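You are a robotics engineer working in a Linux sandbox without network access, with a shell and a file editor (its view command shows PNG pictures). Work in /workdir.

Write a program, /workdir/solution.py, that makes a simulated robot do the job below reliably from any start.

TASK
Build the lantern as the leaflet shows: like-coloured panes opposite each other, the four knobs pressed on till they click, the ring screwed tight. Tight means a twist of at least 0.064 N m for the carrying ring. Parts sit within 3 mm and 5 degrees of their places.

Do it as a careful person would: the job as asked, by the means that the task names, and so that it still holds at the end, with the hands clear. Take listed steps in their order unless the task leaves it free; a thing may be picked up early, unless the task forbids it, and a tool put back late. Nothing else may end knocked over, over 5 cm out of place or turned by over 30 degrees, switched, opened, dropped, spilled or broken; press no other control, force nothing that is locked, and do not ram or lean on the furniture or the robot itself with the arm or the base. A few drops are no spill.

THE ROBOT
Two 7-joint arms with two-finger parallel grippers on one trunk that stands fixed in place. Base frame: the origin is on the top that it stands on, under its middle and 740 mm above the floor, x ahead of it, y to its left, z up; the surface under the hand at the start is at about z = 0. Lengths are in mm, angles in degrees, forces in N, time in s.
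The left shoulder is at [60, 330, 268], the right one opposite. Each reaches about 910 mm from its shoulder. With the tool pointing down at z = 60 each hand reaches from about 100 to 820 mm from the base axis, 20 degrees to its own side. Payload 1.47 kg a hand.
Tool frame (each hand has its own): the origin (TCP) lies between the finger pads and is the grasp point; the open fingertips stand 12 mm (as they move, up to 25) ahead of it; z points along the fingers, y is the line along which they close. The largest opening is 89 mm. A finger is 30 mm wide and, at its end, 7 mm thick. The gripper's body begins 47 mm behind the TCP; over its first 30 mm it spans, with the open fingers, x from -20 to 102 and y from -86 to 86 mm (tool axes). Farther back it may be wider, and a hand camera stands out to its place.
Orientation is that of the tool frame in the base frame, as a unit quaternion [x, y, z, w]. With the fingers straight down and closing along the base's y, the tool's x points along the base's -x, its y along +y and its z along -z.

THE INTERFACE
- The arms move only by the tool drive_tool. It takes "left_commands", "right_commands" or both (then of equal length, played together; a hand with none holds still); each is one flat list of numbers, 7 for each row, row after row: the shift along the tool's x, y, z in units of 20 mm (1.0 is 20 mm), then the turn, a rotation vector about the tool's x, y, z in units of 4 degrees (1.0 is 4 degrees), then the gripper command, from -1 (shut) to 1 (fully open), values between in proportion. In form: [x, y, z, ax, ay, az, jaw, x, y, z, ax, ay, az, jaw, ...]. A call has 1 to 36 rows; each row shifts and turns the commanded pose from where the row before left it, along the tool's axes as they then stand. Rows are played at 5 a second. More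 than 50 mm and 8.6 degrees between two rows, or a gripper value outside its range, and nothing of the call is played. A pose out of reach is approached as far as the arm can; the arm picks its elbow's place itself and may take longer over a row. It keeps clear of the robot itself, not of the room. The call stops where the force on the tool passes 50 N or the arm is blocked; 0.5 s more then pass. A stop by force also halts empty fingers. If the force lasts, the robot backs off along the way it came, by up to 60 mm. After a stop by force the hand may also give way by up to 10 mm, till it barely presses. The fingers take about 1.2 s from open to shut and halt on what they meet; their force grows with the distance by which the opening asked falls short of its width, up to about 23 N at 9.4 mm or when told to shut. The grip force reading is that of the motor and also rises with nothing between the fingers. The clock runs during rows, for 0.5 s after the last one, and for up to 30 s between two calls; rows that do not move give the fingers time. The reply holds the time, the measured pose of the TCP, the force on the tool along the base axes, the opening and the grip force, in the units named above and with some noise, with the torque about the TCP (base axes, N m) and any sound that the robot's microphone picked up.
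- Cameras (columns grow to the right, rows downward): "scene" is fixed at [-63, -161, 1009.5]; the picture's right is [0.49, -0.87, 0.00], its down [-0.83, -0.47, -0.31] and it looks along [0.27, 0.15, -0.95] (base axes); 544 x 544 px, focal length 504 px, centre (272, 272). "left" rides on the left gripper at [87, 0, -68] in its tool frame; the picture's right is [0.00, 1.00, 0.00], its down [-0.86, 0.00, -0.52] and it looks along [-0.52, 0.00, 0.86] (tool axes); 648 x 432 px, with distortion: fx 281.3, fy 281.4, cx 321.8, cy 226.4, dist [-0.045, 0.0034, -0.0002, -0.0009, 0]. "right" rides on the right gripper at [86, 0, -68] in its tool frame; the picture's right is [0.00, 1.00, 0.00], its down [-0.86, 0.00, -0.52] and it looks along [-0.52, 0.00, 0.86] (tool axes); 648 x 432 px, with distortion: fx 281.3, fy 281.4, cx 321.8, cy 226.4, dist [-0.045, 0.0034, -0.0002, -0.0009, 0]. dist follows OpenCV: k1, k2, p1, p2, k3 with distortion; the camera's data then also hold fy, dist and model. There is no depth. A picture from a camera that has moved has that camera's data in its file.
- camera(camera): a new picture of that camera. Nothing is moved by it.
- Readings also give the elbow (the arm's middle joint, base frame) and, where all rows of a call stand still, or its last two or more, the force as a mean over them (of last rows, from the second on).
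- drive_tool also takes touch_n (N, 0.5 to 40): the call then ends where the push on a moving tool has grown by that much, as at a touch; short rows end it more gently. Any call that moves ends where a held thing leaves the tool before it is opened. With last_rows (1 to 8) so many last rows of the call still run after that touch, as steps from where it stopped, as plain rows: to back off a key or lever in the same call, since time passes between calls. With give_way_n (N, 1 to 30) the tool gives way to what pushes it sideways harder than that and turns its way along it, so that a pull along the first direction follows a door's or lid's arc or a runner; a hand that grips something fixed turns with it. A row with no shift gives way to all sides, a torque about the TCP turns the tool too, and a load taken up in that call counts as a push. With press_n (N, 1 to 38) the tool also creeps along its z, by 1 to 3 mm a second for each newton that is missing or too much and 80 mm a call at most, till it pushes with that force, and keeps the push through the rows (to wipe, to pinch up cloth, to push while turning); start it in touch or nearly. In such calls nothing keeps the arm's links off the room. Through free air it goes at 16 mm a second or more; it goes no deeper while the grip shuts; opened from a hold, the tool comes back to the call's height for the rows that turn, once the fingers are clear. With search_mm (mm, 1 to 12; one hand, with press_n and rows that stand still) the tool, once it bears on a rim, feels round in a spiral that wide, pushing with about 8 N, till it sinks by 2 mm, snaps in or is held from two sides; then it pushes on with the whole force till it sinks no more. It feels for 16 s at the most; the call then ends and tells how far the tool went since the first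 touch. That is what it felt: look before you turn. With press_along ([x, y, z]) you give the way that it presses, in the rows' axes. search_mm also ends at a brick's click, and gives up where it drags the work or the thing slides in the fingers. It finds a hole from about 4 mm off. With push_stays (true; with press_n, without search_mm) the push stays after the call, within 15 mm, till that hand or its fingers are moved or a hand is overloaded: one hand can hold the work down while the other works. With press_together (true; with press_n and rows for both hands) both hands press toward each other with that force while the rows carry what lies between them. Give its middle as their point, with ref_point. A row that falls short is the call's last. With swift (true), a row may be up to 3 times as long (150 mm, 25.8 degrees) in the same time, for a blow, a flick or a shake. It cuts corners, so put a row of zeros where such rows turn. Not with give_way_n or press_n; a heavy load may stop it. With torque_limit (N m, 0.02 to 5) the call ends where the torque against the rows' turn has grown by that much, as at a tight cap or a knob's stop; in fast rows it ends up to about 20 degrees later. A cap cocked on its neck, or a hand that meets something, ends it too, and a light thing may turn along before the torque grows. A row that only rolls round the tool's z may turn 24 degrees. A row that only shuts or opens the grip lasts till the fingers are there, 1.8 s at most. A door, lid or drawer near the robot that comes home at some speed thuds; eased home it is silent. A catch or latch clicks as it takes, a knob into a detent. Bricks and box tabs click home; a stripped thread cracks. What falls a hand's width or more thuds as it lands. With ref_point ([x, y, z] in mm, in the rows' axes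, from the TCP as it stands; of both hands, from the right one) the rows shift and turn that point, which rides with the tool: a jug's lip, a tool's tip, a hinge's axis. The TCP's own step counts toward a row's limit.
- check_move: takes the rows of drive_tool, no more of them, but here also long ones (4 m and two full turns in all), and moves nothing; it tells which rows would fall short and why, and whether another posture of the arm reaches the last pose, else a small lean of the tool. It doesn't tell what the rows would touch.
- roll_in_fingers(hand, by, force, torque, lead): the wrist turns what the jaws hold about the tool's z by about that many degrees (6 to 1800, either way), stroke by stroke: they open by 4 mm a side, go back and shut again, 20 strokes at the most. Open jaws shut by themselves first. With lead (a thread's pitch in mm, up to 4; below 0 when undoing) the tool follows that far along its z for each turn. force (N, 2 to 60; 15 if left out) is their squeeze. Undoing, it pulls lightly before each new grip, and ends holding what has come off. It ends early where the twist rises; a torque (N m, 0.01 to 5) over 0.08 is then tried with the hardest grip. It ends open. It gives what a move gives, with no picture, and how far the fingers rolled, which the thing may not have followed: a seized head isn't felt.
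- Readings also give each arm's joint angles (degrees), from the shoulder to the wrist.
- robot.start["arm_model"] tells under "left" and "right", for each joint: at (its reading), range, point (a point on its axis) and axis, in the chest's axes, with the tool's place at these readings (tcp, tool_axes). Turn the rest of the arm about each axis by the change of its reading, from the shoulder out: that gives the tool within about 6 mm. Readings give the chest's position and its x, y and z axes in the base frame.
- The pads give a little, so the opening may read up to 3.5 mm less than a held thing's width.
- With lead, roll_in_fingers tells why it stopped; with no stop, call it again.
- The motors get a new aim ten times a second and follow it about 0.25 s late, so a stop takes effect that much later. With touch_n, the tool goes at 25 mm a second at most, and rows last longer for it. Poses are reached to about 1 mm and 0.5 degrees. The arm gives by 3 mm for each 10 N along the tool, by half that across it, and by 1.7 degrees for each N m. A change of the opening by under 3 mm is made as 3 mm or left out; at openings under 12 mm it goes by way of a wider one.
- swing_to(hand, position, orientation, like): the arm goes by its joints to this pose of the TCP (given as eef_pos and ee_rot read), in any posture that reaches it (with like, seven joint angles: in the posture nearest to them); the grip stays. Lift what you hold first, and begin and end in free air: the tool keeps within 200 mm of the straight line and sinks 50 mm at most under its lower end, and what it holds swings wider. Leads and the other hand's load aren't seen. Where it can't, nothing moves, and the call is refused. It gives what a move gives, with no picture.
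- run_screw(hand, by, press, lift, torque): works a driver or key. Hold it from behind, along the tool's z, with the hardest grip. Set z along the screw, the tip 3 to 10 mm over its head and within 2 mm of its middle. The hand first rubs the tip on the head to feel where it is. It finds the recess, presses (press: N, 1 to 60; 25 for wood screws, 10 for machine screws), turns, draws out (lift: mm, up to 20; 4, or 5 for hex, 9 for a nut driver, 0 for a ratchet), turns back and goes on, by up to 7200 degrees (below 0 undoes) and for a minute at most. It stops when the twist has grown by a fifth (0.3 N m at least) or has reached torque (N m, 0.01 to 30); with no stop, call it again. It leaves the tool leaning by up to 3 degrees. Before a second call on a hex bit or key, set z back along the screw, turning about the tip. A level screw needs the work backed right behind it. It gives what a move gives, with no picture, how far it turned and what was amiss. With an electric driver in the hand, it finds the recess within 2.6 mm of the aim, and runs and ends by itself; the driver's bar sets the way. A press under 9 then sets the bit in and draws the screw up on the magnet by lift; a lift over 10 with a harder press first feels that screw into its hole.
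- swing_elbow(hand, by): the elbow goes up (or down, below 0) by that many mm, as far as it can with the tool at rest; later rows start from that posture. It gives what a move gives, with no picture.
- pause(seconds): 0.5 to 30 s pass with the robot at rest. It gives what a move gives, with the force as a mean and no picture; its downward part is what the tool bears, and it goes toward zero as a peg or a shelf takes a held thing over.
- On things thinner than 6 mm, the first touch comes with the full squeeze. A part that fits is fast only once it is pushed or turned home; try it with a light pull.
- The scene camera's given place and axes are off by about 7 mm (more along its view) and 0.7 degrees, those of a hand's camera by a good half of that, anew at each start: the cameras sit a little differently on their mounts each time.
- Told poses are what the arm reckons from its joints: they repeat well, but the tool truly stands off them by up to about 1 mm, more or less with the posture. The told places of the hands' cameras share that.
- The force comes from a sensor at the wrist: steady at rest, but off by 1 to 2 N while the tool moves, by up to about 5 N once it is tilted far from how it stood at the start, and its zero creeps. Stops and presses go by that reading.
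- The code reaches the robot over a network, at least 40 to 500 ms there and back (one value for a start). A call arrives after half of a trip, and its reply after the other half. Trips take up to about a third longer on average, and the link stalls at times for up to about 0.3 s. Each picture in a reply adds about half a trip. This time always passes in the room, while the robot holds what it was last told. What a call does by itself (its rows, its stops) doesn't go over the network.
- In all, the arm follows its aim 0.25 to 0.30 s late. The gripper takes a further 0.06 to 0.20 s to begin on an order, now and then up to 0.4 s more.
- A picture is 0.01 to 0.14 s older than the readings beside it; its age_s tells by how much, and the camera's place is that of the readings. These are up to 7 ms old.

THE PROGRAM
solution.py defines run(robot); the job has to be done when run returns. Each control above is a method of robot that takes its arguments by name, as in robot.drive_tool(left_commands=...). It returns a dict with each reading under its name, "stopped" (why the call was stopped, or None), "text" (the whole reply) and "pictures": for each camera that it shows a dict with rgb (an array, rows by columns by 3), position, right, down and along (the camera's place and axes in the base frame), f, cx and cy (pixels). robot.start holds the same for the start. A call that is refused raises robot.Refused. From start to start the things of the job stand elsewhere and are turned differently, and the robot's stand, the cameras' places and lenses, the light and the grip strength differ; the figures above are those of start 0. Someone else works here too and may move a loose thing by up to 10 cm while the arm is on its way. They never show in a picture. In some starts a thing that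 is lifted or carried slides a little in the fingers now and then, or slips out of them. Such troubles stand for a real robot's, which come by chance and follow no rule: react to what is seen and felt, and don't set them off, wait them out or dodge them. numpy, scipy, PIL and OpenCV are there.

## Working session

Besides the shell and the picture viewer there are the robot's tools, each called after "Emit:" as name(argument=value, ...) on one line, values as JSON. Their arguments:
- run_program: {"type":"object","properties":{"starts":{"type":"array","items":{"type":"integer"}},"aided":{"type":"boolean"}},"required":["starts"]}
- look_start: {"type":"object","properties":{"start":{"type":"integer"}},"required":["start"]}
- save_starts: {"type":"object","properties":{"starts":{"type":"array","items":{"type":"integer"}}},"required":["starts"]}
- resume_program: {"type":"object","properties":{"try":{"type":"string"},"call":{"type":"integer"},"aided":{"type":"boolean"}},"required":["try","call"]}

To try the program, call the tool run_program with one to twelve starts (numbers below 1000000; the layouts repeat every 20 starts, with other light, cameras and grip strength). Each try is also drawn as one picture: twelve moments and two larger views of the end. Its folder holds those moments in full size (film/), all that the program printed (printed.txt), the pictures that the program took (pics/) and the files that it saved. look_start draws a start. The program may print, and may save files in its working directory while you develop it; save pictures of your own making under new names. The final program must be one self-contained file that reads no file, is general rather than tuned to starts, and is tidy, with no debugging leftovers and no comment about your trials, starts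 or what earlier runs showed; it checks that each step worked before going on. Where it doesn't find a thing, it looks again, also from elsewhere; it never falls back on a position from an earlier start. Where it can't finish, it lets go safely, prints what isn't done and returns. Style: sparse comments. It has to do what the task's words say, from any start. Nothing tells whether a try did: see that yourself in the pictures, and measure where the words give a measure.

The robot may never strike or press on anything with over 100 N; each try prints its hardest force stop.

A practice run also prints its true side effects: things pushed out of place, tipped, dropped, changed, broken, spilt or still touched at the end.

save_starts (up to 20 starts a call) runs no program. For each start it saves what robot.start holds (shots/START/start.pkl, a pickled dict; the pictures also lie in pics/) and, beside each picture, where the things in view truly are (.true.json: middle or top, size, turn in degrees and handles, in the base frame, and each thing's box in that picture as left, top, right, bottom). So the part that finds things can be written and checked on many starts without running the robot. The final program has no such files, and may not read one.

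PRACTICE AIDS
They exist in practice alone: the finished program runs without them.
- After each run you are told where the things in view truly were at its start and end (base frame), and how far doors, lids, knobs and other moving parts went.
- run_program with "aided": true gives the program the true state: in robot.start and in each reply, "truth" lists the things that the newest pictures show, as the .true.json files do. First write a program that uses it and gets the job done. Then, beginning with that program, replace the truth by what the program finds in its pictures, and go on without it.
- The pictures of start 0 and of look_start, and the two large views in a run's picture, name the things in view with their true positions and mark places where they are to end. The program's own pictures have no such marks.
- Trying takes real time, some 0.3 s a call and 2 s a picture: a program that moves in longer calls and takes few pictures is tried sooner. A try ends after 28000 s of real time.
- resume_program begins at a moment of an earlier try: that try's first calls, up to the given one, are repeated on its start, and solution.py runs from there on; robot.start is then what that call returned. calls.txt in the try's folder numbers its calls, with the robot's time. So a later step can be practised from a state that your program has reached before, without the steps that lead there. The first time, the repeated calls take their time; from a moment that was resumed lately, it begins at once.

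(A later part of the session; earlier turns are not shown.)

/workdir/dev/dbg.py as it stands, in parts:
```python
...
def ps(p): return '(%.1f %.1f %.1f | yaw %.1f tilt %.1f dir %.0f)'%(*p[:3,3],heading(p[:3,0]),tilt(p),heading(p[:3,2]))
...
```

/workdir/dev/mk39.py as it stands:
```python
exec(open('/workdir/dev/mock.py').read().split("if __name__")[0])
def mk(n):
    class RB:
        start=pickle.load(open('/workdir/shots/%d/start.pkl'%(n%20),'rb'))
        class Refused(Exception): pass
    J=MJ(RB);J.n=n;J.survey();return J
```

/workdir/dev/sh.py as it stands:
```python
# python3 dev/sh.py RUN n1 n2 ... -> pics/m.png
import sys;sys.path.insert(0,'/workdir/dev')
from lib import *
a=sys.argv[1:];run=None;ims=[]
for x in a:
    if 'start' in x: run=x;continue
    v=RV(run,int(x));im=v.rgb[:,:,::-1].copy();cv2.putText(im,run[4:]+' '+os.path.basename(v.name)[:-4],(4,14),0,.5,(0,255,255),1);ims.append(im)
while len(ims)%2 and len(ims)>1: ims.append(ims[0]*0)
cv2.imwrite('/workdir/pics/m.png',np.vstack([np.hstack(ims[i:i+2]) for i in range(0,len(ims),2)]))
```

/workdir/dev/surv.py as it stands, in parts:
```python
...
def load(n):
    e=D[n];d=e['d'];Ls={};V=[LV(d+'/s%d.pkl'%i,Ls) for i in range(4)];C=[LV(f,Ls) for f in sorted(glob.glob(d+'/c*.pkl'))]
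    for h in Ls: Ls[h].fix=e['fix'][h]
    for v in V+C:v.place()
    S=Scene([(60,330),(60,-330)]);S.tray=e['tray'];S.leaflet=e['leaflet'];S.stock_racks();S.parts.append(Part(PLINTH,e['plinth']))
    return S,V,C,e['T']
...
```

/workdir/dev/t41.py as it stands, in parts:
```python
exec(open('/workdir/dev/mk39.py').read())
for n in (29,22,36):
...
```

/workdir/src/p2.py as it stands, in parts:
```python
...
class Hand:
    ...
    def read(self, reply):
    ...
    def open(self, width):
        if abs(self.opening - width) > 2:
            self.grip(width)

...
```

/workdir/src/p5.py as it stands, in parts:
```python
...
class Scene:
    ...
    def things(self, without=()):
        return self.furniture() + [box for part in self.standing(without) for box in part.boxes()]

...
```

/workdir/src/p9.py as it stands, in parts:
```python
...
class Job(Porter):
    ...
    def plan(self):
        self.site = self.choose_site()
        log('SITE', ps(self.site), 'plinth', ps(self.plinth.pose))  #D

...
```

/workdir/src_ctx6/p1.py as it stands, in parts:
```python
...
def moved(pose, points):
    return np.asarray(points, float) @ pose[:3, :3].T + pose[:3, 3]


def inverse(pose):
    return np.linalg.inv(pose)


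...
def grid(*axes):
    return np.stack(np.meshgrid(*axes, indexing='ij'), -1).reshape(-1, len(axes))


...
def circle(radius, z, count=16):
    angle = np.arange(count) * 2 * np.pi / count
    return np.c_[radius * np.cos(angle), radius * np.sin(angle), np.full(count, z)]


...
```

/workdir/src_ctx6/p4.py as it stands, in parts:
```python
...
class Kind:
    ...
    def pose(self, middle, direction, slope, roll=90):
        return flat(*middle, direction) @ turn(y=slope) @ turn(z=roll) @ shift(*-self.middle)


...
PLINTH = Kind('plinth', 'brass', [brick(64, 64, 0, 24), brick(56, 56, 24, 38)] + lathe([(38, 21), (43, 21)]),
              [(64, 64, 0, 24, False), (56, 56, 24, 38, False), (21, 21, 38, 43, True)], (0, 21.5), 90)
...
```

```bash
cd /workdir; tail -n +$(grep -n "pic 102_over_knob" runs/021_start85/log.txt | cut -d: -f1) runs/021_start85/log.txt | grep -vE '^ +[0-9]+\.[0-9] [lr] \[|^ route|redness|probe|pressed|_sweep' | cut -c1-170 | head -60; python3 dev/sh.py 021_start85 73 74 75 97 101 67
```

```text
  pic 102_over_knob
  held knob at [361.5  28.3 197.7] tilt 0 dir -41 TRUE d [-1.5  2.3 -5.3] tilt 6 yaw 95.0
  lantern [-0.2 -0.7  0.6] -0.1 matched 0.76 1
FAILED the knob does not go into its seat
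STEP mount knob @1036
   refused [   4.   10.    2.  128.   78.  111. -139.] it found no way there; nothing moved
  pic 103_over_knob
  held knob at [360.5  27.8 198. ] tilt 0 dir -59 TRUE d [ 0.5  1.8 -6. ] tilt 6 yaw 49.0
  lantern [ 0.5 -1.   0.5] 0.1 matched 0.81 1
  pic 104_done_knob
  fitted knob at [361.5  27.3 163. ] tilt 0 dir 0 TRUE d [ 0.5 -0.7  0. ] tilt 0 yaw 45.0
STEP click knob @1062
  pic 105_press
  lantern [-0.2 -0.3  0.2] -0.1 matched 0.82 1
  tip at -0.1
  tip now at -0.1
FAILED the knob does not click
STEP click knob @1079
  pic 106_press
  lantern [ 0.1 -0.   0.5] 0.4 matched 0.89 1
  tip at -0.3
STEP fetch knob @1101
  pic 107_view
  pic 108_view
  ident knob [ 266.5 -354.6   20. ] 4 tilt 87.0 dir -35) lean False 317/322 fill 0.99 con 1.64
  loose knob at [ 266.5 -354.6   20. ] tilt 87 dir -35 TRUE d [-0.5  0.4  0. ] tilt 87 yaw -137.0
  pic 109_grab_knob
  sight knob (255.2 -347.8 19.3 | yaw 55.7 tilt 87.0 dir -34) fill 0.98 con 1.66
  loose knob at [ 265.9 -355.2   20. ] tilt 87 dir -34 TRUE d [-1.1 -0.2 -0. ] tilt 87 yaw -137.0
STEP put_down left @1129
STEP fetch knob @1145
  pic 110_view
  pic 111_view
  ident knob [190.   81.7  20. ] .1 tilt 87.0 dir 25) lean False 336/342 fill 0.99 con 1.82
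  loose knob at [190.   81.7  20. ] tilt 87 dir 25 TRUE d [-1.  -0.3  0. ] tilt 87 yaw -77.0
STEP fetch knob @1158
  pic 112_grab_knob
  sight knob (177.8 76.2 19.3 | yaw 115.5 tilt 87.0 dir 26) fill 1.00 con 1.75
  loose knob at [189.6  81.8  20. ] tilt 87 dir 26 TRUE d [-1.4 -0.2  0. ] tilt 87 yaw -77.0
  pic 113_held_knob
  load knob [ 0.3 -0.  -0.1] [ 0.6 -0.  -0. ] q 0.88
  held knob at [189.6  81.7  69.6] tilt 88 dir 25 TRUE d [-0.4 -0.3  0.6] tilt 87 yaw -79.0
STEP mount knob @1167
  pic 114_over_knob
  held knob at [277.3 -61.1 197.2] tilt 0 dir -30 TRUE d [-0.7 -0.1  0.2] tilt 0 yaw -78.0
  lantern [-0.4  0.4  0.3] -0.5 matched 0.84 1
  pic 115_done_knob
  fitted knob at [276.5 -60.1 163. ] tilt 0 dir 0 TRUE d [-0.5 -0.1  0. ] tilt 0 yaw -78.0
STEP click knob @1167
  tip at -0.4
STEP fetch knob @1167
  ident knob [406.7 -31.3  10.5] 0 tilt 134.0 dir 87) lean False 219/222 fill 0.93 con 1.34
  ident ring [389.8 -30.4   2.9]  tilt 109.9 dir 175) lean True 127/181 fill 0.67 con 0.60
  loose knob at [406.7 -31.3  10.5] tilt 134 dir 87 TRUE d [-1.3 -0.3  2.5] tilt 92 yaw -171.0
FAILED no knob can be taken
STEP fetch knob @1248
  pic 126_view
  ident knob [407.5 -30.7   8. ] .1 tilt 87.0 dir 97) lean False 285/288 fill 0.96 con 1.64
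  loose knob at [407.5 -30.7   8. ] tilt 87 dir 97 TRUE d [-0.5  0.3  0. ] tilt 92 yaw -171.0
STEP fetch knob @1273
```

View /workdir/pics/m.png

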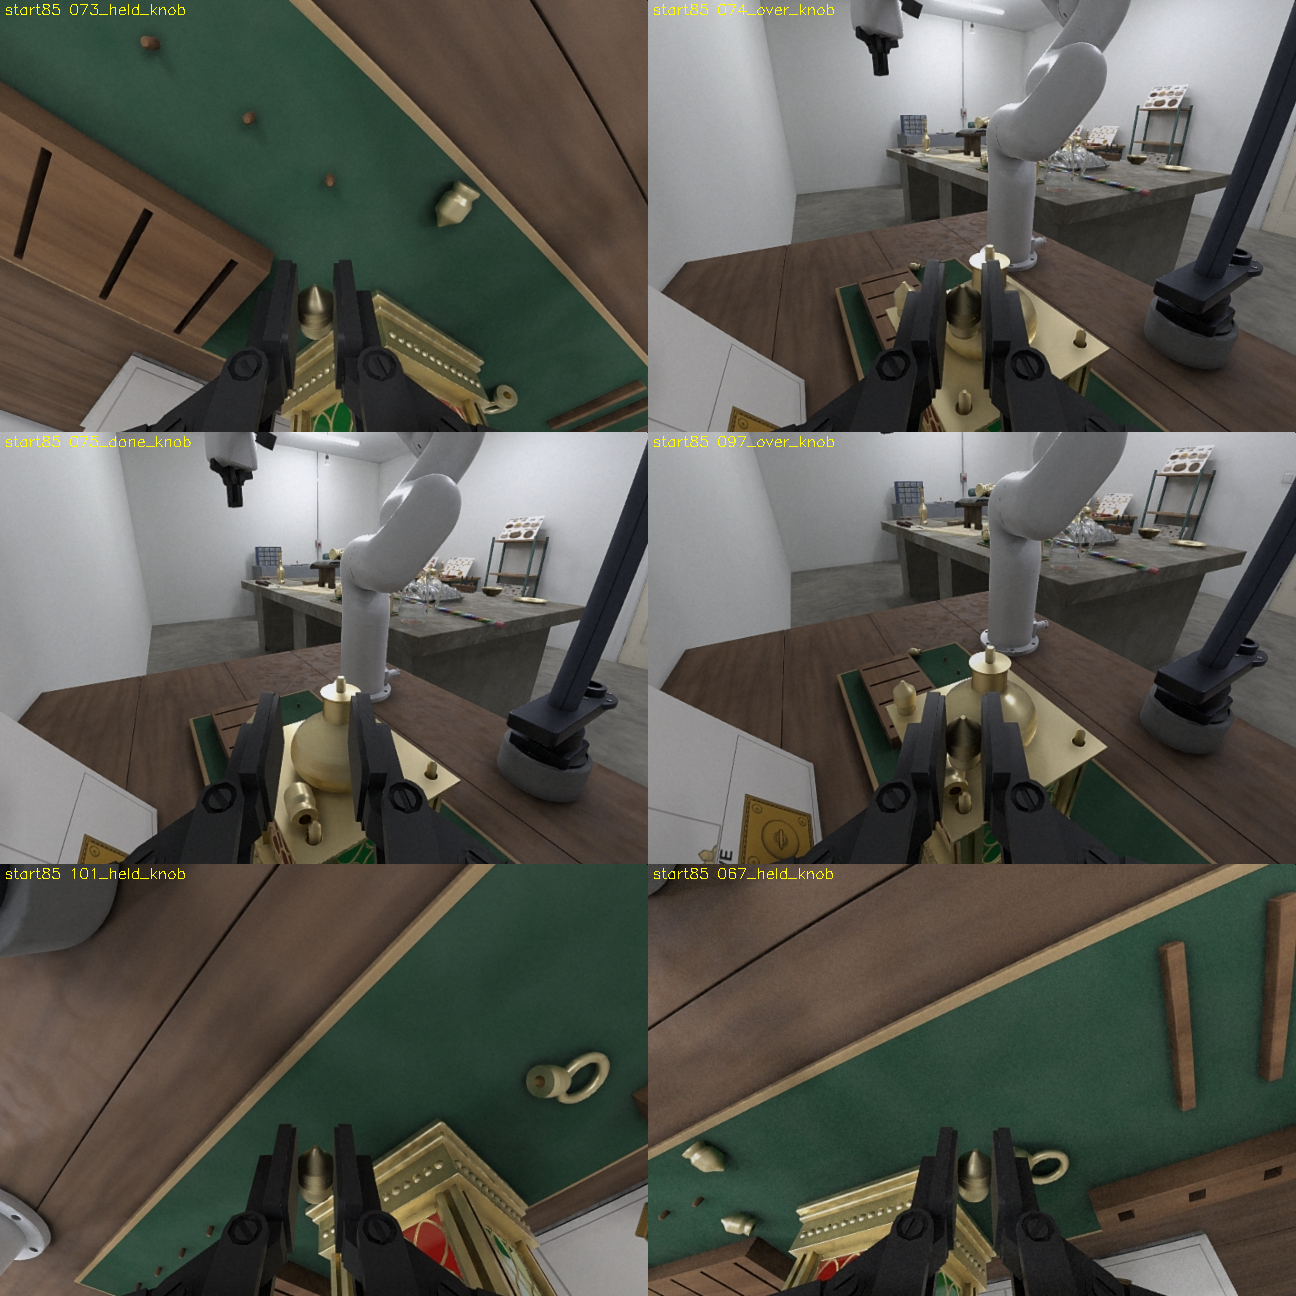

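```bash
cd /workdir; for s in 85 89 90 83 96 88 81; do echo "== $s"; grep -E "load (knob|ring)|held (knob|ring) at|_over_(knob|ring)|fitted (knob|ring)|STEP mount (knob|ring)|FAILED|probe" runs/021_start$s/log.txt | awk '/load (knob|ring)/{f=1} f' | sed -E 's/held (knob|ring) at.*TRUE d/H/; s/fitted (knob|ring) at.*TRUE d/F/; s/STEP mount [a-z]+ @[0-9]+//; s/ yaw [-0-9.]+//; s/probe [-0-9. ]+short by ([-0-9.]+).*/p\1/; s/pic //' | tr '\n' ' ' | sed 's/  load/\nload/g' | tr -s ' ' | cut -c1-210; echo; done
```

```text
== 85

load knob [-1.1 -0.1 0.1] [-0.6 0. -0. ] q 0.85 H [ 0.8 -0.3 0.3] tilt 87 068_over_knob H [-0.9 -0.4 -1.2] tilt 1 p-1.8 F [-0.7 0.9 0. ] tilt 0 
load knob [-8.2 0.7 -7. ] [14. -0. 0.] q 0.84 H [6.1 5.4 3.9] tilt 87 074_over_knob H [ 0.6 1.5 -8.4] tilt 13 p-0.7 F [ 0.4 17.9 7. ] tilt 92 FAILED the knob is not on its pin 
load knob [-0.1 -0.2 -1.2] [2.8 0. 0. ] q 0.85 H [-0.1 -0.3 -0.2] tilt 87 097_over_knob H [ 0.1 -0. -0.2] tilt 2 p10.8 p10.9 p10.9 p11.0 p10.6 p11.1 p6.2 p10.9 p7.5 p7.2 p10.2 p7.1 p10.7 p7.6 p7.2 p7.4 p10.6 FA
load knob [-5.3 0.9 -5.6] [11.4 0. 0. ] q 0.89 H [ 4.7 -3.7 2.9] tilt 92 102_over_knob H [-1.5 2.3 -5.3] tilt 6 p6.6 p5.2 p5.5 p5.2 p5.2 p8.4 p5.0 p8.0 p4.5 p7.2 p4.8 p4.7 p7.9 p5.5 p10.4 p5.7 p11.2 FAILED the 
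load knob [ 0.3 -0. -0.1] [ 0.6 -0. -0. ] q 0.88 H [-0.4 -0.3 0.6] tilt 87 114_over_knob H [-0.7 -0.1 0.2] tilt 0 p-0.4 F [-0.5 -0.1 0. ] tilt 0 FAILED no knob can be taken FAILED no knob can be taken FAILED no

== 89

load knob [-1.2 -0.1 -0.2] [0.1 0. 0. ] q 0.88 H [-1.8 -0.5 -0.6] tilt 87 097_over_knob H [-0.7 0.2 -2.2] tilt 0 p-2.7 F [ 0.1 -0.8 0. ] tilt 0 FAILED no hand can get there FAILED no hand can get there FAILED n

== 90

load knob [0.7 0.1 0.1] [0.4 0. 0. ] q 0.80 H [-0.5 -0.5 -0.2] tilt 87 077_over_knob H [-0.3 -0.5 0.3] tilt 1 p-0.6 F [-0.8 -0.1 0. ] tilt 0 
load knob [1.3 0.1 0.5] [-0.6 -0. 0. ] q 0.70 H [ 0.8 -0.9 0.6] tilt 88 086_over_knob H [0.1 0.1 1.1] tilt 1 p0.4 F [-0.3 -1.1 0. ] tilt 0 
load knob [-1. 0. -0.1] [ 0.5 -0. -0. ] q 0.78 H [ 0.9 0.6 -0.5] tilt 88 092_over_knob H [-0.2 0.4 -0.3] tilt 1 p-1.4 F [ 0.8 -0.9 0. ] tilt 0 
load knob [-0.3 -0. 0.3] [-0.5 0. 0. ] q 0.76 H [-2.1 0.2 -0.4] tilt 88 101_over_knob H [ 0.8 0.1 -1.9] tilt 2 p-2.3 F [0.6 0.1 0. ] tilt 0 
load ring [-0.8 -0.3 1.2] [-1.1 0. -0. ] q 0.94 H [ 1.1 0.2 -0.3] tilt 99 107_over_ring H [-1.3 0.4 -0.1] tilt 1 p0.1 F [-1.7 -0.2 -0.9] tilt 0 F [-1.5 -0.1 -0.9] tilt 0 F [-1.5 -0.1 -0.9] tilt 0 

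== 83

load knob [ 0.9 0.1 -0.1] [0.8 0. 0. ] q 0.90 H [0.9 0.5 1. ] tilt 87 061_over_knob H [-0.1 0.4 0.8] tilt 1 p-0.5 F [-0. -0.7 0. ] tilt 0 
load knob [-0.9 0.2 1. ] [-1.7 -0. -0. ] q 0.86 H [-1.6 0. -0.1] tilt 88 070_over_knob H [-0.4 -0.2 -1.1] tilt 2 p-2.1 F [ 0.2 -0.9 0. ] tilt 0 
load knob [-0.5 -0. 0.8] [-1.6 -0. 0. ] q 0.83 H [-1.5 -0.5 -0.1] tilt 87 079_over_knob H [ 0.3 0.2 -1.4] tilt 2 p-2.9 F [0.4 0.5 0. ] tilt 0 
load knob [-0.8 0. -0.2] [0.2 0. 0. ] q 0.90 H [ 1.4 -1.8 -0.7] tilt 87 088_over_knob H [-0.3 -0.5 -1.8] tilt 1 p-2.7 F [0.1 0.5 0. ] tilt 0 FAILED the ring slipped 
load ring [-1.8 -0. 1.7] [-1.1 -0. 0. ] q 0.95 H [-1.6 0.2 -0.9] tilt 99 102_over_ring H [-0.8 0.4 -0.8] tilt 1 p-0.4 F [ 0.2 0.6 -0.9] tilt 0 F [ 1. 0. -0.9] tilt 0 F [ 1. 0. -0.9] tilt 0 

== 96

load knob [ 1. 0. -1.2] [ 3.7 -0. -0. ] q 0.87 H [ 0.7 -0.4 0.4] tilt 92 060_over_knob H [ 0.1 -0.5 0.4] tilt 2 p-0.1 F [-0.4 -0. 0. ] tilt 0 FAILED the knob is no longer where it was 
load knob [-1. 0.1 0.4] [-1.1 0. 0. ] q 0.89 H [-0.4 -1.7 0.5] tilt 88 072_over_knob H [ 1.1 -0.4 -1.7] tilt 1 p-2.1 F [ 0.3 -0.1 0. ] tilt 0 
load knob [-1.5 0.1 -0.1] [0.1 0. 0. ] q 0.86 H [-0.6 -0.9 0.3] tilt 92 081_over_knob H [-0.2 -0.8 -1.2] tilt 6 p-1.9 F [-0.1 -0.1 0. ] tilt 0 
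load knob [-0.3 -0.2 -1.4] [2.8 0. 0. ] q 0.92 H [-0.6 -1.3 1.6] tilt 92 090_over_knob H [-0.7 0.1 -1.6] tilt 2 p-2.7 F [-0.8 0.4 0. ] tilt 0 
load ring [-0.3 0.2 0.4] [0.9 0. 0. ] q 0.95 H [-0.3 -0.9 -0. ] tilt 99 096_over_ring H [ 0.2 0.9 -0.8] tilt 1 p3.4 p-0.2 F [-0.3 -1.1 -0.9] tilt 0 F [ 0.9 -0.9 -0.9] tilt 0 F [-0.1 0.1 -0.9] tilt 0 

== 88

load knob [ 0.5 0. -0.7] [ 1.8 0. -0. ] q 0.88 H [0.7 0.6 0.1] tilt 87 FAILED the left hand was stopped (stopped in row 5 (left hand): the arm was blocked; the commanded pose is now the measured one) 070_over_k
load knob [-0.3 0. -1. ] [ 2.5 0. -0. ] q 0.90 H [1.3 1. 0.8] tilt 92 081_over_knob H [-0.6 1.2 -1. ] tilt 3 p-1.3 F [-0.4 1.1 0. ] tilt 0 
load knob [ 2. 0.1 -0.8] [2.5 0. 0. ] q 0.86 H [1. 0.4 0.3] tilt 87 089_over_knob H [ 0.4 -0. 2.2] tilt 2 p1.4 F [0.6 0.2 0. ] tilt 0 FAILED the fingers missed the knob FAILED the fingers meet something on the 
load knob [ 0.6 0.2 -0.1] [0.3 0. 0. ] q 0.87 H [ 0. 1.2 -0.2] tilt 87 124_over_knob H [-0.6 0.7 -0.7] tilt 0 p-1.1 F [0.1 0.4 0. ] tilt 0 
load ring [-0.7 -0. 1.2] [-1.3 0. -0. ] q 0.95 H [-0.8 1.6 0.1] tilt 99 129_over_ring H [ 0.1 0.7 -0.3] tilt 1 p4.7 p0.6 F [ 0.3 -0.5 -0.9] tilt 0 F [-0.2 1.1 -0.9] tilt 0 F [-0.2 1.1 -0.9] tilt 0 

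== 81

load knob [-0.6 -0. 0.3] [-0.6 0. -0. ] q 0.94 H [ 0.7 -1.5 0.1] tilt 88 064_over_knob H [-0.9 -1. -1.6] tilt 1 p-3.2 F [-0.4 -1.4 -0. ] tilt 0 
load knob [-0.8 0.1 0.2] [-0.9 0. -0. ] q 0.93 H [ 0.3 -1.1 0.4] tilt 87 072_over_knob H [-0.2 0.2 -0.9] tilt 2 p-1.9 F [ 0.1 -0.2 -0. ] tilt 0 
load knob [-0.5 0. 0.3] [-0.7 -0. 0. ] q 0.90 H [-1.6 0.3 -1. ] tilt 88 081_over_knob H [-0.2 0.3 -1.2] tilt 2 p-2.1 F [-0.7 0.2 0. ] tilt 0 
load knob [-0.2 0.1 0.3] [-0.6 0. 0. ] q 0.92 H [-0.1 -1.3 0.5] tilt 87 093_over_knob H [-0.5 0.1 -0.7] tilt 1 p-1.9 F [ 0.4 -0.3 -0. ] tilt 0 
load ring [-0.9 0.1 0.6] [-0.9 -0. 0. ] q 0.97 H [ 0.5 -1.1 0. ] tilt 99 099_over_ring H [ 0.8 1.1 -0.6] tilt 0 p4.0 p0.1 F [-0.6 -0.4 -1. ] tilt 0 F [-0.1 -0.1 -0.9] tilt 0 F [-0.1 -0.1 -0.9] tilt 0 
```

```bash
cd /workdir; grep -vE '^  pic|redness|ident' runs/021_start89/log.txt | awk '/STEP plan/{f=1} f' | head -120 | cut -c1-220
```

```text
STEP plan @72
SITE (259.3 42.1 12.0 | yaw 1.7 tilt 0.0 dir -152) plinth (239.2 40.4 13.0 | yaw 1.5 tilt 0.5 dir -180)
STEP tidy plinth @72
STEP set_plinth @72
 route left cost 0.5 (238.7 40.4 75.6 | yaw -13.5 tilt 179.5 dir 0) [ 59. -24.   0. 145.  -0.  59.  45.]
   98.6 l [238.8  40.3 125.6] e [ 0.1 -0.1  0. ] F [0.3 0.1 0.3] Tz 0.0 op 88.8 
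  100.0 l [238.8  40.3 125.5] e [ 0.1 -0.1 -0.1] F [0.3 0.  0.3] Tz 0.0 op 54.9 
  sight plinth (239.1 40.4 13.0 | yaw 1.5 tilt 0.5 dir -180) matched 0.84
  loose plinth at [238.9  40.4  34.5] tilt 0 dir -180 TRUE d [ 0.9 -0.6  0.5] tilt 0 yaw -88.0
  101.0 l [238.8  40.3 125.6] e [ 0.2 -0.1  0. ] F [0.3 0.1 0.3] Tz 0.0 op 54.9 
  102.0 l [238.5  40.6 108.3] e [-0.1  0.2  0.2] F [0.2 0.2 0.5] Tz 0.0 op 54.9 
  104.3 l [238.4  40.4  75.7] e [-0.2  0.   0.1] F [0.  0.  0.4] Tz 0.0 op 54.9 {'touch_n': 5}
  105.8 l [238.3  40.3  75.7] e [-0.3 -0.1  0.1] F [-0.2 -0.7  0.7] Tz -0.02 op 40.4 
  106.6 l [238.3  40.3  75.7] e [-0.3 -0.1  0.1] F [-0.3 -0.7  0.7] Tz -0.01 op 40.4 
  108.4 l [238.1  40.6  79.4] e [-0.5  0.2 -4.2] F [  0.2   0.1 -12.5] Tz -0.01 op 40.4 
  109.6 l [239.1  39.6  87.8] e [ 0.5 -0.8  0.7] F [0.4 0.1 0.6] Tz -0.01 op 0.0  stopped in row 1 (left hand): the held thing left the tool
FAILED the plinth slipped
STEP search plinth @112
 route left cost 0.6 (266.2 12.8 207.2 | yaw -45.0 tilt 172.0 dir -45) [ 58. -23.   0. 143.  -2.  52.  14.]
  114.7 l [266.5  13.4 206.7] e [ 0.3  0.6 -0.5] F [0.3 0.  0. ] Tz -0.01 op 0.0 
  116.7 l [266.5  13.4 206.5] e [ 0.3  0.6 -0.7] F [0.3 0.  0. ] Tz -0.02 op 88.8 
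 route left cost 0.9 (266.2 66.5 207.2 | yaw 45.0 tilt 172.0 dir 45) [ 56. -25.   0. 143.  -9.  64. 106.]
  120.1 l [266.7  66.2 207.8] e [ 0.5 -0.3  0.6] F [0.2 0.1 0.3] Tz -0.01 op 88.8 
 route left cost 1.3 (212.5 12.8 207.2 | yaw -135.0 tilt 172.0 dir -135) [ 60. -24.  -0. 143.   9.  59. -79.]
  121.0 l [266.2  66.5 217.4] e [-0.  -0.   0.2] F [0.1 0.2 0.3] Tz -0.01 op 88.8 
  124.9 l [212.2  12.4 217.6] e [-0.3 -0.4  0.4] F [0.3 0.1 0.1] Tz -0.01 op 88.8 {'swing': [60.0, -24.0, -0.0, 143.0, 9.0, 59.0, -79.0]}
  126.0 l [212.4  12.9 207.3] e [-0.1  0.1  0.1] F [0.3 0.1 0.1] Tz -0.01 op 88.8 
plinth 0.75289226 0.8632075471698113 (239.4 42.7 13.0 | yaw 1.8 tilt 0.4 dir -165)
STEP set_plinth @126
 route left cost 0.1 (238.9 42.6 75.6 | yaw -133.2 tilt 179.6 dir 15) [ 58. -24.   0. 145.  -0.  59. -75.]
  128.8 l [239.   42.6 125. ] e [ 0.1  0.  -0.6] F [0.3 0.4 0.2] Tz 0.0 op 88.8 
  130.2 l [238.9  42.5 125. ] e [-0.  -0.1 -0.6] F [0.2 0.3 0.4] Tz 0.0 op 54.0 
  sight plinth (239.0 42.3 13.0 | yaw 1.8 tilt 0.4 dir -166) matched 0.81
  loose plinth at [238.8  42.3  34.5] tilt 0 dir -166 TRUE d [ 0.8 -0.7  0.5] tilt 0 yaw -88.0
  131.1 l [238.4  41.6 126. ] e [-0.1 -0.6  0.4] F [0.5 0.3 0.3] Tz -0.01 op 54.0 
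  132.1 l [238.5  41.5 108.3] e [-0.  -0.7  0.2] F [0.2 0.2 0.4] Tz -0.01 op 54.0 
  134.5 l [238.9  42.   75.8] e [ 0.4 -0.2  0.2] F [0.2 0.3 0.6] Tz -0.01 op 54.0 {'touch_n': 5}
  135.9 l [238.6  42.4  75.7] e [0.1 0.2 0.1] F [-2.3  1.4  0.5] Tz 0.02 op 40.4 
  136.7 l [238.6  42.4  75.7] e [0.1 0.2 0.1] F [-2.   1.2  0.5] Tz 0.02 op 40.4 
  138.6 l [238.2  42.2  80.1] e [-0.3 -0.  -3.5] F [  0.2   0.3 -12.5] Tz -0.01 op 40.4 
  139.3 l [239.8  40.7  88.9] e [ 1.3 -1.5  1.8] F [-0.1  1.5 -0.1] Tz -0.02 op 30.0 
  139.8 l [239.5  41.7  88.1] e [-19.8  -0.4   1.5] F [0.3 0.3 0.4] Tz 0.0 op 0.0  stopped in row 1 (left hand): the held thing left the tool
FAILED the plinth slipped
STEP search plinth @142
 route left cost 0.4 (213.1 14.7 207.2 | yaw -135.0 tilt 172.0 dir -135) [ 60. -24.  -0. 143.   9.  59. -80.]
  144.3 l [212.5  15.3 207.4] e [-0.6  0.6  0.2] F [0.6 0.  0.3] Tz -0.02 op 0.0 
  146.3 l [212.6  15.2 207.3] e [-0.5  0.5  0.1] F [0.6 0.1 0.3] Tz -0.02 op 88.4 
 route left cost 1.0 (266.7 14.7 207.2 | yaw -45.0 tilt 172.0 dir -45) [ 58. -23.   0. 144.  -2.  52.  14.]
  149.8 l [267.4  14.9 207. ] e [ 0.7  0.2 -0.2] F [ 0.1 -0.1  0.1] Tz -0.01 op 88.4 
 route left cost 2.0 (266.7 68.4 207.2 | yaw 45.0 tilt 172.0 dir 45) [ 56. -25.   0. 143.  -9.  64. 105.]
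  153.2 l [266.6  68.6 207.2] e [-0.1  0.2 -0. ] F [0.2 0.1 0.4] Tz -0.01 op 88.4 
plinth 0.75333875 0.8663522012578616 (239.0 42.3 13.2 | yaw 2.1 tilt 0.4 dir -163)
STEP set_plinth @153
 route left cost 0.7 (238.6 42.2 75.8 | yaw -42.9 tilt 179.6 dir 17) [ 58. -24.   0. 145.  -0.  59.  16.]
  157.9 l [237.6  41.8 125.6] e [-1.  -0.4 -0.2] F [0.1 0.3 0.5] Tz -0.01 op 88.4 
  159.3 l [237.6  41.8 125.6] e [-1.  -0.4 -0.2] F [0.2 0.3 0.5] Tz -0.01 op 54.3 
  sight plinth (238.6 42.0 12.9 | yaw 2.0 tilt 0.4 dir -163) matched 0.87
  loose plinth at [238.4  42.   34.4] tilt 0 dir -163 TRUE d [ 0.4 -1.   0.4] tilt 0 yaw -88.0
  160.3 l [239.2  41.6 125.8] e [ 1.1 -0.3  0. ] F [0.3 0.4 0.6] Tz -0.01 op 54.3 
  161.3 l [238.5  42.2 108.9] e [0.4 0.3 0.6] F [0.5 0.2 0.7] Tz -0.01 op 54.3 
  163.7 l [238.4  42.   76.4] e [0.3 0.1 0.6] F [0.2 0.3 0.5] Tz 0.0 op 54.3 {'touch_n': 5}
  165.6 l [238.3  41.9  76.6] e [0.2 0.  0.8] F [ 0.  -0.1  0.4] Tz 0.12 op 40.4 
  166.4 l [238.2  41.9  76.7] e [0.1 0.  0.9] F [-0.1  0.2  0.7] Tz -0.01 op 40.4 
  167.9 l [239.   42.   82.4] e [ 0.9  0.1 -1.4] F [0.4 0.1 0.1] Tz -0.01 op 27.2  stopped in row 5 (left hand): the held thing left the tool
FAILED the plinth slipped
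STEP search plinth @170
 route left cost 0.4 (266.0 15.3 207.2 | yaw -45.0 tilt 172.0 dir -45) [ 58. -23.   0. 144.  -2.  52.  14.]
  172.4 l [266.4  15.2 207.6] e [ 0.4 -0.1  0.4] F [0.3 0.  0.1] Tz -0.02 op 0.0 
  174.4 l [266.4  15.2 207.4] e [ 0.4 -0.1  0.2] F [0.3 0.1 0.1] Tz -0.02 op 88.8 
 route left cost 1.1 (212.3 15.3 207.2 | yaw -135.0 tilt 172.0 dir -135) [ 60. -24.  -0. 143.   9.  59. -80.]
  177.9 l [211.7  15.1 206.9] e [-0.6 -0.2 -0.3] F [0.3 0.  0.3] Tz -0.01 op 88.8 
 route left cost 1.1 (266.0 68.9 207.2 | yaw 45.0 tilt 172.0 dir 45) [ 56. -25.   0. 143.  -9.  64. 105.]
  178.8 l [212.9  15.8 217.4] e [0.6 0.5 0.2] F [0.3 0.2 0.2] Tz -0.01 op 88.8 
  183.2 l [266.3  69.2 217. ] e [ 0.3  0.3 -0.2] F [ 0.4 -0.1  0.6] Tz 0.0 op 88.8 {'swing': [56.0, -25.0, 0.0, 143.0, -9.0, 64.0, 105.0]}
  184.3 l [266.   69.4 207. ] e [ 0.   0.5 -0.2] F [0.3 0.1 0.7] Tz 0.0 op 88.8 
plinth 0.75171936 0.8647798742138365 (239.2 42.6 13.1 | yaw 2.0 tilt 0.4 dir -167)
STEP set_plinth @184
 route left cost 1.2 (238.8 42.5 75.6 | yaw -73.0 tilt 179.6 dir 13) [ 58. -24.   0. 145.  -0.  59. -14.]
  186.7 l [265.2  68.7 217.4] e [-0.8 -0.2  0.2] F [0.3 0.2 0.3] Tz -0.01 op 88.8 
  189.8 l [238.7  42.2 202.1] e [-0.1 -0.3 -0.1] F [0.3 0.3 0.4] Tz 0.0 op 88.8 {'swing': [58.0, -24.0, 0.0, 145.0, -0.0, 59.0, -14.0]}
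  191.3 l [238.8  42.1 202. ] e [ 0.  -0.4 -0.2] F [0.2 0.2 0.4] Tz 0.0 op 54.9 
  192.7 l [238.4  43.  125.7] e [-0.4  0.5  0.1] F [0.2 0.  0.7] Tz -0.01 op 54.9 
  sight plinth (239.0 42.2 13.1 | yaw 2.0 tilt 0.4 dir -169) matched 0.80
  loose plinth at [238.9  42.2  34.6] tilt 0 dir -169 TRUE d [ 0.9 -0.8  0.6] tilt 0 yaw -88.0
  193.7 l [239.1  42.2 125.7] e [0.5 0.1 0.1] F [ 0.2 -0.2  0.7] Tz -0.01 op 54.9 
  194.7 l [238.6  42.3 108.1] e [ 0.   0.2 -0. ] F [0.3 0.2 0.7] Tz -0.02 op 54.9 
  197.1 l [238.7  41.8  76. ] e [ 0.1 -0.3  0.4] F [ 0.1 -0.1  0.6] Tz 0.0 op 54.9 {'touch_n': 5}
  199.1 l [238.5  41.9  76.1] e [-0.1 -0.2  0.5] F [-2.5 -2.2  0.8] Tz -0.02 op 40.4 
  199.8 l [238.5  41.9  76.2] e [-0.1 -0.2  0.6] F [-2.6 -2.2  1. ] Tz -0.03 op 40.4 
  201.8 l [238.3  42.3  79.5] e [-0.3  0.2 -4.1] F [  0.2   0.  -12.3] Tz -0.01 op 40.4 
  203.0 l [239.4  40.9  87.8] e [ 0.8 -1.2  0.7] F [ 0.2 -0.1  0.8] Tz -0.01 op 25.2  stopped in row 1 (left hand): the held thing left the tool
FAILED the plinth slipped
STEP search plinth @206
 route left cost 0.3 (239.5 2.8 207.2 | yaw -90.0 tilt 172.0 dir -90) [ 59. -23.  -0. 143.   5.  53. -34.]
  206.6 l [239.3  38.9  95.5] e [  -0.2   36.1 -111.7] F [-0.1  0.2  0.3] Tz -0.01 op 0.0  stopped in row 1 (left hand): the held thing left the tool
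FAILED the left hand was stopped (stopped in row 1 (left hand): the held thing left the tool; the commanded pose is now the measured one)
STEP set_plinth @207
 route left cost 3.6 (190.0 49.1 217.2 | yaw -90.0 tilt 149.0 dir -90) [  30.  -24.    8.  145. -140.  -46.  103.]
  208.6 l [189.6  49.1 216.9] e [-0.4 -0.  -0.3] F [ 0.6 -0.6 -0.5] Tz -0.05 op 0.0 
  210.6 l [189.6  48.9 216.9] e [-0.4 -0.2 -0.3] F [ 0.4 -0.4 -0.4] Tz -0.04 op 88.4 
 route left cost 1.2 (350.0 389.1 217.2 | yaw -90.0 tilt 149.0 dir -90) [ -31.  -23.   -1.  141.   26.   80. -130.]
  211.6 l [190.4  49.9 228.1] e [0.4 0.8 0.9] F [ 0.4 -0.6 -0.3] Tz -0.04 op 88.4 
  214.2 l [349.8 389.  226.9] e [-0.2 -0.1 -0.3] F [ 0.5 -0.7 -0.6] Tz -0.05 op 88.4 {'swing': [-31.0, -23.0, -1.0, 141.0, 26.0, 80.0, -130.0]}
  215.3 l [349.7 388.7 217.2] e [-0.3 -0.4  0. ] F [ 0.4 -0.4 -0.5] Tz -0.04 op 88.4 
 route left cost 0.8 (350.0 219.1 217.2 | yaw -90.0 tilt 149.0 dir -90) [   2.  -35.   -1.  152.   33.   66. -104.]
  217.4 l [350.4 219.6 216.3] e [ 0.4  0.5 -0.9] F [ 0.3 -0.2 -0.5] Tz -0.03 op 88.4 
 route left cost 0.8 (350.0 49.1 217.2 | yaw -90.0 tilt 149.0 dir -90) [ 35. -24.  -2. 147.  37.  44. -80.]
  219.6 l [349.9  48.9 217.3] e [-0.1 -0.2  0.1] F [ 0.3 -0.3 -0.6] Tz -0.03 op 88.4 
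 route right cost 6.2 (190.0 -49.1 217.2 | yaw 90.0 tilt 149.0 dir 90) [  30.  -24.    8.  145. -140.  -46.  103.]
  220.6 l [350.4  49.8 226.5] e [ 0.4  0.7 -0.7] F [ 0.4 -0.4 -0.6] Tz -0.03 op 88.4 
  222.7 l [250.  540.2 400.1] e [0.  0.2 0.1] F [ 0.2 -0.3  0.6] Tz -0.01 op 88.4 {'swing': [-17.0, -38.0, -19.0, 120.0, -12.0, 97.0, -153.0]}
  228.5 r [189.8 -49.2 227.7] e [-0.2 -0.1  0.5] F [ 1.1 -0.6  0.9] Tz 0.1 op 88.8 {'swing': [30.0, -24.0, 8.0, 145.0, -140.0, -46.0, 103.0]}
  229.5 r [190.1 -49.2 216.9] e [ 0.1 -0.1 -0.3] F [ 1.5 -0.7  1.2] Tz 0.15 op 88.8 
 route right cost 2.5 (350.0 -389.1 217.2 | yaw 90.0 tilt 149.0 dir 90) [ -31.  -23.   -1.  141.   26.   80. -130.]
  230.5 r [190.1 -49.3 227.3] e [ 0.1 -0.2  0.1] F [ 1.2 -1.2  0.8] Tz 0.12 op 88.8 
  236.0 r [ 350.3 -389.4  227.1] e [ 0.3 -0.3 -0.1] F [ 1.1 -1.1  1. ] Tz 0.11 op 88.8 {'swing': [-31.0, -23.0, -1.0, 141.0, 26.0, 80.0, -130.0]}
  237.1 r [ 349.8 -388.6  217.3] e [-0.2  0.5  0.1] F [ 1.5 -0.8  1.4] Tz 0.14 op 88.8 
 route right cost 0.8 (350.0 -219.1 217.2 | yaw 90.0 tilt 149.0 dir 90) [   2.  -35.   -1.  152.   33.   66. -104.]
  239.2 r [ 349.8 -219.4  216.8] e [-0.2 -0.3 -0.4] F [ 1.3 -0.8  0.9] Tz 0.12 op 88.8 
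 route right cost 0.8 (350.0 -49.1 217.2 | yaw 90.0 tilt 149.0 dir 90) [ 35. -24.  -2. 147.  37.  44. -80.]
```

```bash
cd /workdir; cat > /tmp/a.py <<'E'
import pickle,glob
for s in ['021_start%d'%i for i in (85,89,90,83,96,88,87,81)]+['018_start70','018_start67','018_start65']:
    out=[]
    for f in sorted(glob.glob('/workdir/runs/%s/*over_p*.pkl'%s)+glob.glob('/workdir/runs/%s/*over_b*.pkl'%s)+glob.glob('/workdir/runs/%s/*over_roof*.pkl'%s))[:12]:
        r=pickle.load(open(f,'rb'))['state'];h=list(pickle.load(open(f,'rb'))['pictures'])[0];out.append('%s%s %.1f'%(h[0],f.split('_')[-1][:2],r[h+'_finger_force']))
    print(s,*out)
E
python3 /tmp/a.py; grep -vE '^  pic|redness|ident' runs/021_start89/log.txt | awk '/STEP plan/{f=1} /STEP tidy burner/{f=0} f' | grep -E "op 40.4|left the tool|STEP|FAILED" | tail -42 | cut -c1-170;  grep -vE '^  pic|redness|ident' runs/021_start83/log.txt | awk '/STEP plan/{f=1} /STEP tidy burner/{f=0} f' | grep -E "op 4[0-2]|left the tool|STEP|FAILED" | cut -c1-170
```

```text
021_start85 rbu 27.2 rpo 27.9 rpo 28.0 rpo 27.5 rpo 27.8 rpa 25.0 rpa 25.0 rpa 25.6 rpa 25.4 rro 28.3
021_start89 rbu 23.8 rpo 24.0 rpo 23.7 rpo 23.4 lpo 24.0 lpa 21.8 lpa 22.1 lpa 21.2 lpa 21.5 lro 23.6
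021_start90 lbu 25.9 lpo 27.5 lpo 27.1 lpo 26.5 lpo 27.1 lpa 24.7 lpa 24.2 lpa 24.0 lpa 23.6 rro 26.8
021_start83 rbu 27.7 rpo 28.0 lpo 28.3 lpo 27.5 lpo 28.1 lpa 25.3 lpa 25.5 lpa 25.4 lpa 25.0 rro 27.8
021_start96 rbu 27.7 rpo 28.1 lpo 28.3 lpo 27.8 lpo 27.6 lpa 25.4 lpa 25.2 lpa 25.0 lpa 24.9 rro 27.8
021_start88 lbu 27.5 lpo 28.1 lpo 28.1 lpo 27.6 lpo 27.9 lpo 27.9 lpo 27.7 lpa 25.3 lpa 25.8 lpa 25.5 rpa 25.2 rro 28.2
021_start87 lbu 24.6 lpo 25.2 lpo 24.8 lpo 24.9 lpo 25.6 lpa 22.6 lpa 22.0 lpa 21.9 lpa 22.0 rro 24.9 rro 24.8 rro 24.7
021_start81 lbu 28.1 lpo 27.9 lpo 28.1 lpo 28.3 lpo 27.7 lpa 25.1 lpa 24.9 lpa 25.8 lpa 25.4 rro 27.6
018_start70
018_start67 lbu 27.6 lpo 27.7 lpo 27.7 lpo 27.7 lpo 27.9 lpa 25.5 lpa 25.0 lpa 24.9 lpa 25.6 lro 27.9
018_start65 lbu 26.6 lpo 27.1 lpo 27.2 lpo 26.9 lpo 27.2 lpa 24.5 lpa 24.4 lpa 23.8 rpa 23.8
  199.8 l [238.5  41.9  76.2] e [-0.1 -0.2  0.6] F [-2.6 -2.2  1. ] Tz -0.03 op 40.4 
  201.8 l [238.3  42.3  79.5] e [-0.3  0.2 -4.1] F [  0.2   0.  -12.3] Tz -0.01 op 40.4 
  203.0 l [239.4  40.9  87.8] e [ 0.8 -1.2  0.7] F [ 0.2 -0.1  0.8] Tz -0.01 op 25.2  stopped in row 1 (left hand): the held thing left the tool
FAILED the plinth slipped
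STEP search plinth @206
  206.6 l [239.3  38.9  95.5] e [  -0.2   36.1 -111.7] F [-0.1  0.2  0.3] Tz -0.01 op 0.0  stopped in row 1 (left hand): the held thing left the tool
FAILED the left hand was stopped (stopped in row 1 (left hand): the held thing left the tool; the commanded pose is now the measured one)
STEP set_plinth @207
  255.1 r [240.5  44.5  80.1] e [1.4 1.1 4.4] F [0.6 0.7 2.5] Tz 0.01 op 11.2  stopped in row 1 (right hand): the held thing left the tool
FAILED the fingers missed the plinth
STEP search plinth @223
STEP set_plinth @223
  282.6 r [239.1  44.6  75.4] e [-0.1  0.6  1.1] F [-0.1 -0.2  0.7] Tz 0.04 op 40.4 
  283.4 r [239.1  44.6  75.4] e [-0.1  0.6  1.1] F [-0.3 -0.2  1. ] Tz 0.07 op 40.4 
  285.3 r [238.4  44.3  78.6] e [-0.8  0.3 -3.7] F [ -0.3   0.1 -12.3] Tz 0.01 op 40.4 
  286.3 r [238.8  44.7  87.7] e [-0.4  0.7  0.7] F [  0.5   0.4 -11.5] Tz 0.0 op 40.4 
  287.4 r [259.4  43.3  87.8] e [0.1 1.2 1.2] F [-0.1 -0.2  0.3] Tz 0.0 op 0.0  stopped in row 3 (right hand): the held thing left the tool
FAILED the plinth slipped
STEP search plinth @223
STEP set_plinth @223
  318.0 r [251.7  43.   74.5] e [-0.1  0.5  0.2] F [0.8 1.9 0.5] Tz 0.09 op 40.4 
  318.8 r [251.7  43.   74.5] e [-0.1  0.5  0.2] F [-0.6 -0.5  0.6] Tz -0.01 op 40.4 
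  320.7 r [251.8  43.2  79.1] e [-0.   0.7 -3.2] F [ -0.1   0.  -12.3] Tz 0.0 op 40.4 
  322.1 r [252.4  43.6  88.8] e [0.6 1.1 1.8] F [-0.1  0.3  0.9] Tz 0.01 op 14.4  stopped in row 2 (right hand): the held thing left the tool
FAILED the plinth slipped
STEP search plinth @223
STEP set_plinth @223
  354.9 r [252.2  45.6  74.6] e [-0.3  0.5  0.3] F [-0.8 -0.1  0.8] Tz -0.03 op 40.4 
  355.7 r [252.3  45.6  74.6] e [-0.2  0.5  0.3] F [-0.3  0.4  0.8] Tz 0.02 op 40.4 
  357.6 r [253.5  45.6  78. ] e [ 1.   0.5 -4.3] F [ -0.6   0.2 -11.8] Tz 0.01 op 40.4 
  358.6 r [252.4  45.3  86.8] e [-0.1  0.2  0. ] F [ -0.3  -0.3 -12.2] Tz -0.01 op 40.4 
  359.4 r [259.7  42.7  87. ] e [0.4 0.6 0.4] F [ -0.5  -0.1 -11.8] Tz 0.01 op 40.4 
  360.9 r [261.1  46.2  84.7] e [ 1.8  4.1 26.1] F [-0.1 -0.3  0.8] Tz 0.02 op 18.9 {'touch_n': 9} stopped in row 5 (right hand): the held thing left the tool
FAILED the plinth slipped
STEP search plinth @223
STEP set_plinth @223
  388.7 r [259.9  42.5  74.6] e [0.5 0.5 0.2] F [-0.6  1.2  0.7] Tz 0.08 op 40.4 
  389.5 r [259.9  42.4  74.6] e [0.5 0.4 0.2] F [-0.6  1.5  0.9] Tz -0.05 op 40.4 
  391.4 r [259.6  41.1  77.3] e [ 0.2 -0.9 -5.1] F [  0.    0.1 -12.4] Tz 0.01 op 40.4 
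  393.2 r [260.3  41.7  87.6] e [ 0.9 -0.3  0.7] F [ -0.5   0.  -12. ] Tz 0.01 op 40.4 
  394.0 r [260.3  41.8  87.6] e [ 1.  -0.3  1. ] F [ -0.4   0.  -12. ] Tz 0.0 op 40.4 
  395.8 r [260.8  42.1  76. ] e [ 1.5  0.  17.4] F [ -1.   -0.4 -10.4] Tz 0.0 op 40.4 {'touch_n': 9} stopped in row 7 (right hand): touch
STEP plan @110
STEP tidy plinth @110
STEP set_plinth @110
  153.1 l [188.2 -70.7  71.6] e [0.3 0.3 0.1] F [-1.8 -1.4  0.3] Tz 0.02 op 40.3 
  154.3 l [188.2 -70.7  71.6] e [0.3 0.3 0.1] F [-2.1 -1.3  0.6] Tz 0.07 op 40.3 
  157.1 l [188.9 -70.3  74.4] e [ 1.   0.7 -5.1] F [ -0.2  -0.1 -12.7] Tz -0.01 op 40.3 
  161.4 l [188.7 -72.  150.5] e [  0.8  -1.  -58.3] F [0.2 0.  0.4] Tz 0.0 op 24.1  stopped in row 18 (left hand): the held thing left the tool
FAILED the plinth slipped
STEP search plinth @164
STEP set_plinth @179
  195.9 l [168.4 -76.2  70.6] e [-0.1 -0.2  0.5] F [-0.2 -0.3 -0.1] Tz 0.02 op 40.3 
  197.2 l [168.4 -76.2  70.6] e [-0.1 -0.2  0.5] F [0.1 0.  0. ] Tz 0.03 op 40.3 
  199.8 l [168.8 -75.8  73. ] e [ 0.3  0.2 -5.1] F [ -0.2  -0.2 -12.6] Tz 0.0 op 40.3 
  202.5 l [168.5 -75.7 107.9] e [ 0.   0.3 -0.3] F [ -0.4   0.  -13. ] Tz 0.01 op 40.3 
  208.0 l [331.9  56.6 101. ] e [-0.1  0.7  0.4] F [  0.   -0.3 -12.3] Tz -0.01 op 40.3 
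  211.2 l [331.6  56.4  75.6] e [-0.4  0.5 17. ] F [ -0.3   0.1 -11.7] Tz 0.0 op 40.3 {'touch_n': 9} stopped in row 11 (left hand): touch
```

```bash
cd /workdir; cat > dev/t42.py <<'E'
exec(open('/workdir/dev/mk39.py').read())
im=np.full((4*300,5*330,3),255,np.uint8)
for i,n in enumerate(sorted(D)):
  J=mk(n);S=J.scene;J.plan();T=inverse(S.tray);p=T@J.plinth.pose
  print(n,'plinth',ps(p),'site',(T@J.site)[:2,3].round(),'tray',S.tray[:2,3].round())
  o=np.array([(i%5)*330+165,(i//5)*300+170])
  def px(P): q=moved(T,P);return (o+np.c_[-q[:,1],-q[:,0]]*0.5).astype(np.int32)
  cv2.polylines(im,[px(moved(S.tray,[(120,320,0),(120,-320,0),(-120,-320,0),(-120,320,0)]))],1,(0,128,0))
  for b in S.things()[2:]+S.stand[:1]:
    if b.half[1]>200: continue
    h=b.half;P=moved(b.pose,circle(h[0],0) if b.rounding and abs(b.pose[2,2])>.9 else grid(*[(-x,x) for x in h]))
    if abs(moved(T,b.pose[:3,3])[1])<330: cv2.polylines(im,[cv2.convexHull(px(P))],1,(0,0,0))
  cv2.polylines(im,[cv2.convexHull(px(moved(J.site,PLINTH.points)))],1,(0,0,255))
  cv2.putText(im,str(n),tuple(o-(150,130)),0,0.7,(255,0,0))
cv2.imwrite('pics/m.png',im)
E
OMP_NUM_THREADS=1 python3 dev/t42.py; ls dev/e_*
```

```text
20 plinth (-76.1 -61.2 12.0 | yaw 0.9 tilt 0.5 dir -73) site [ 10. -40.] tray [280.  97.]
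21 plinth (-106.5 11.6 10.2 | yaw 45.5 tilt 0.8 dir -73) site [-40. -10.] tray [332. 149.]
22 plinth (-89.7 91.1 12.0 | yaw 63.7 tilt 0.5 dir 119) site [-20.  70.] tray [281.  49.]
23 plinth (-133.8 -166.1 11.3 | yaw 3.0 tilt 8.4 dir -174) site [  0. -40.] tray [330.  95.]
24 plinth (-100.5 70.1 13.8 | yaw 35.6 tilt 1.0 dir 121) site [-30.  50.] tray [334.  94.]
25 plinth (-40.1 -0.9 10.9 | yaw -0.1 tilt 0.4 dir 10) site [ 40. -10.] tray [278.  -6.]
26 plinth (-65.2 17.5 12.7 | yaw 28.2 tilt 0.3 dir 110) site [-40.  30.] tray [331.  96.]
27 plinth (-95.9 -4.1 13.2 | yaw 38.0 tilt 0.1 dir 32) site [-40. -50.] tray [336.  88.]
28 plinth (-58.7 -21.8 11.7 | yaw 34.6 tilt 0.5 dir 93) site [0. 0.] tray [278. -55.]
29 plinth (-38.5 1.9 16.6 | yaw -0.0 tilt 1.0 dir 145) site [-20.  10.] tray [278.  39.]
30 plinth (-131.5 -49.8 8.7 | yaw 77.5 tilt 8.1 dir -176) site [-30. -50.] tray [332.  97.]
31 plinth (-78.4 -62.7 11.2 | yaw 11.9 tilt 0.3 dir -96) site [-40. -50.] tray [331.  96.]
32 plinth (-35.0 -31.6 12.5 | yaw 10.3 tilt 0.4 dir -96) site [-40. -10.] tray [330.  96.]
34 plinth (-112.5 69.7 13.6 | yaw 23.2 tilt 0.6 dir 144) site [-20.  40.] tray [281.  -6.]
35 plinth (-40.5 -0.4 9.9 | yaw 0.1 tilt 0.4 dir -110) site [ -0. -20.] tray [282.  -3.]
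36 plinth (-138.0 99.7 11.0 | yaw 10.0 tilt 7.6 dir -180) site [ 10. -40.] tray [297.  91.]
38 plinth (-25.7 95.2 10.7 | yaw 83.1 tilt 0.3 dir -38) site [-30.  70.] tray [332.  46.]
39 plinth (-112.8 77.6 13.1 | yaw 7.4 tilt 0.5 dir 156) site [-30.  60.] tray [331.  96.]
dev/e_drag.py
dev/e_lift.py
```

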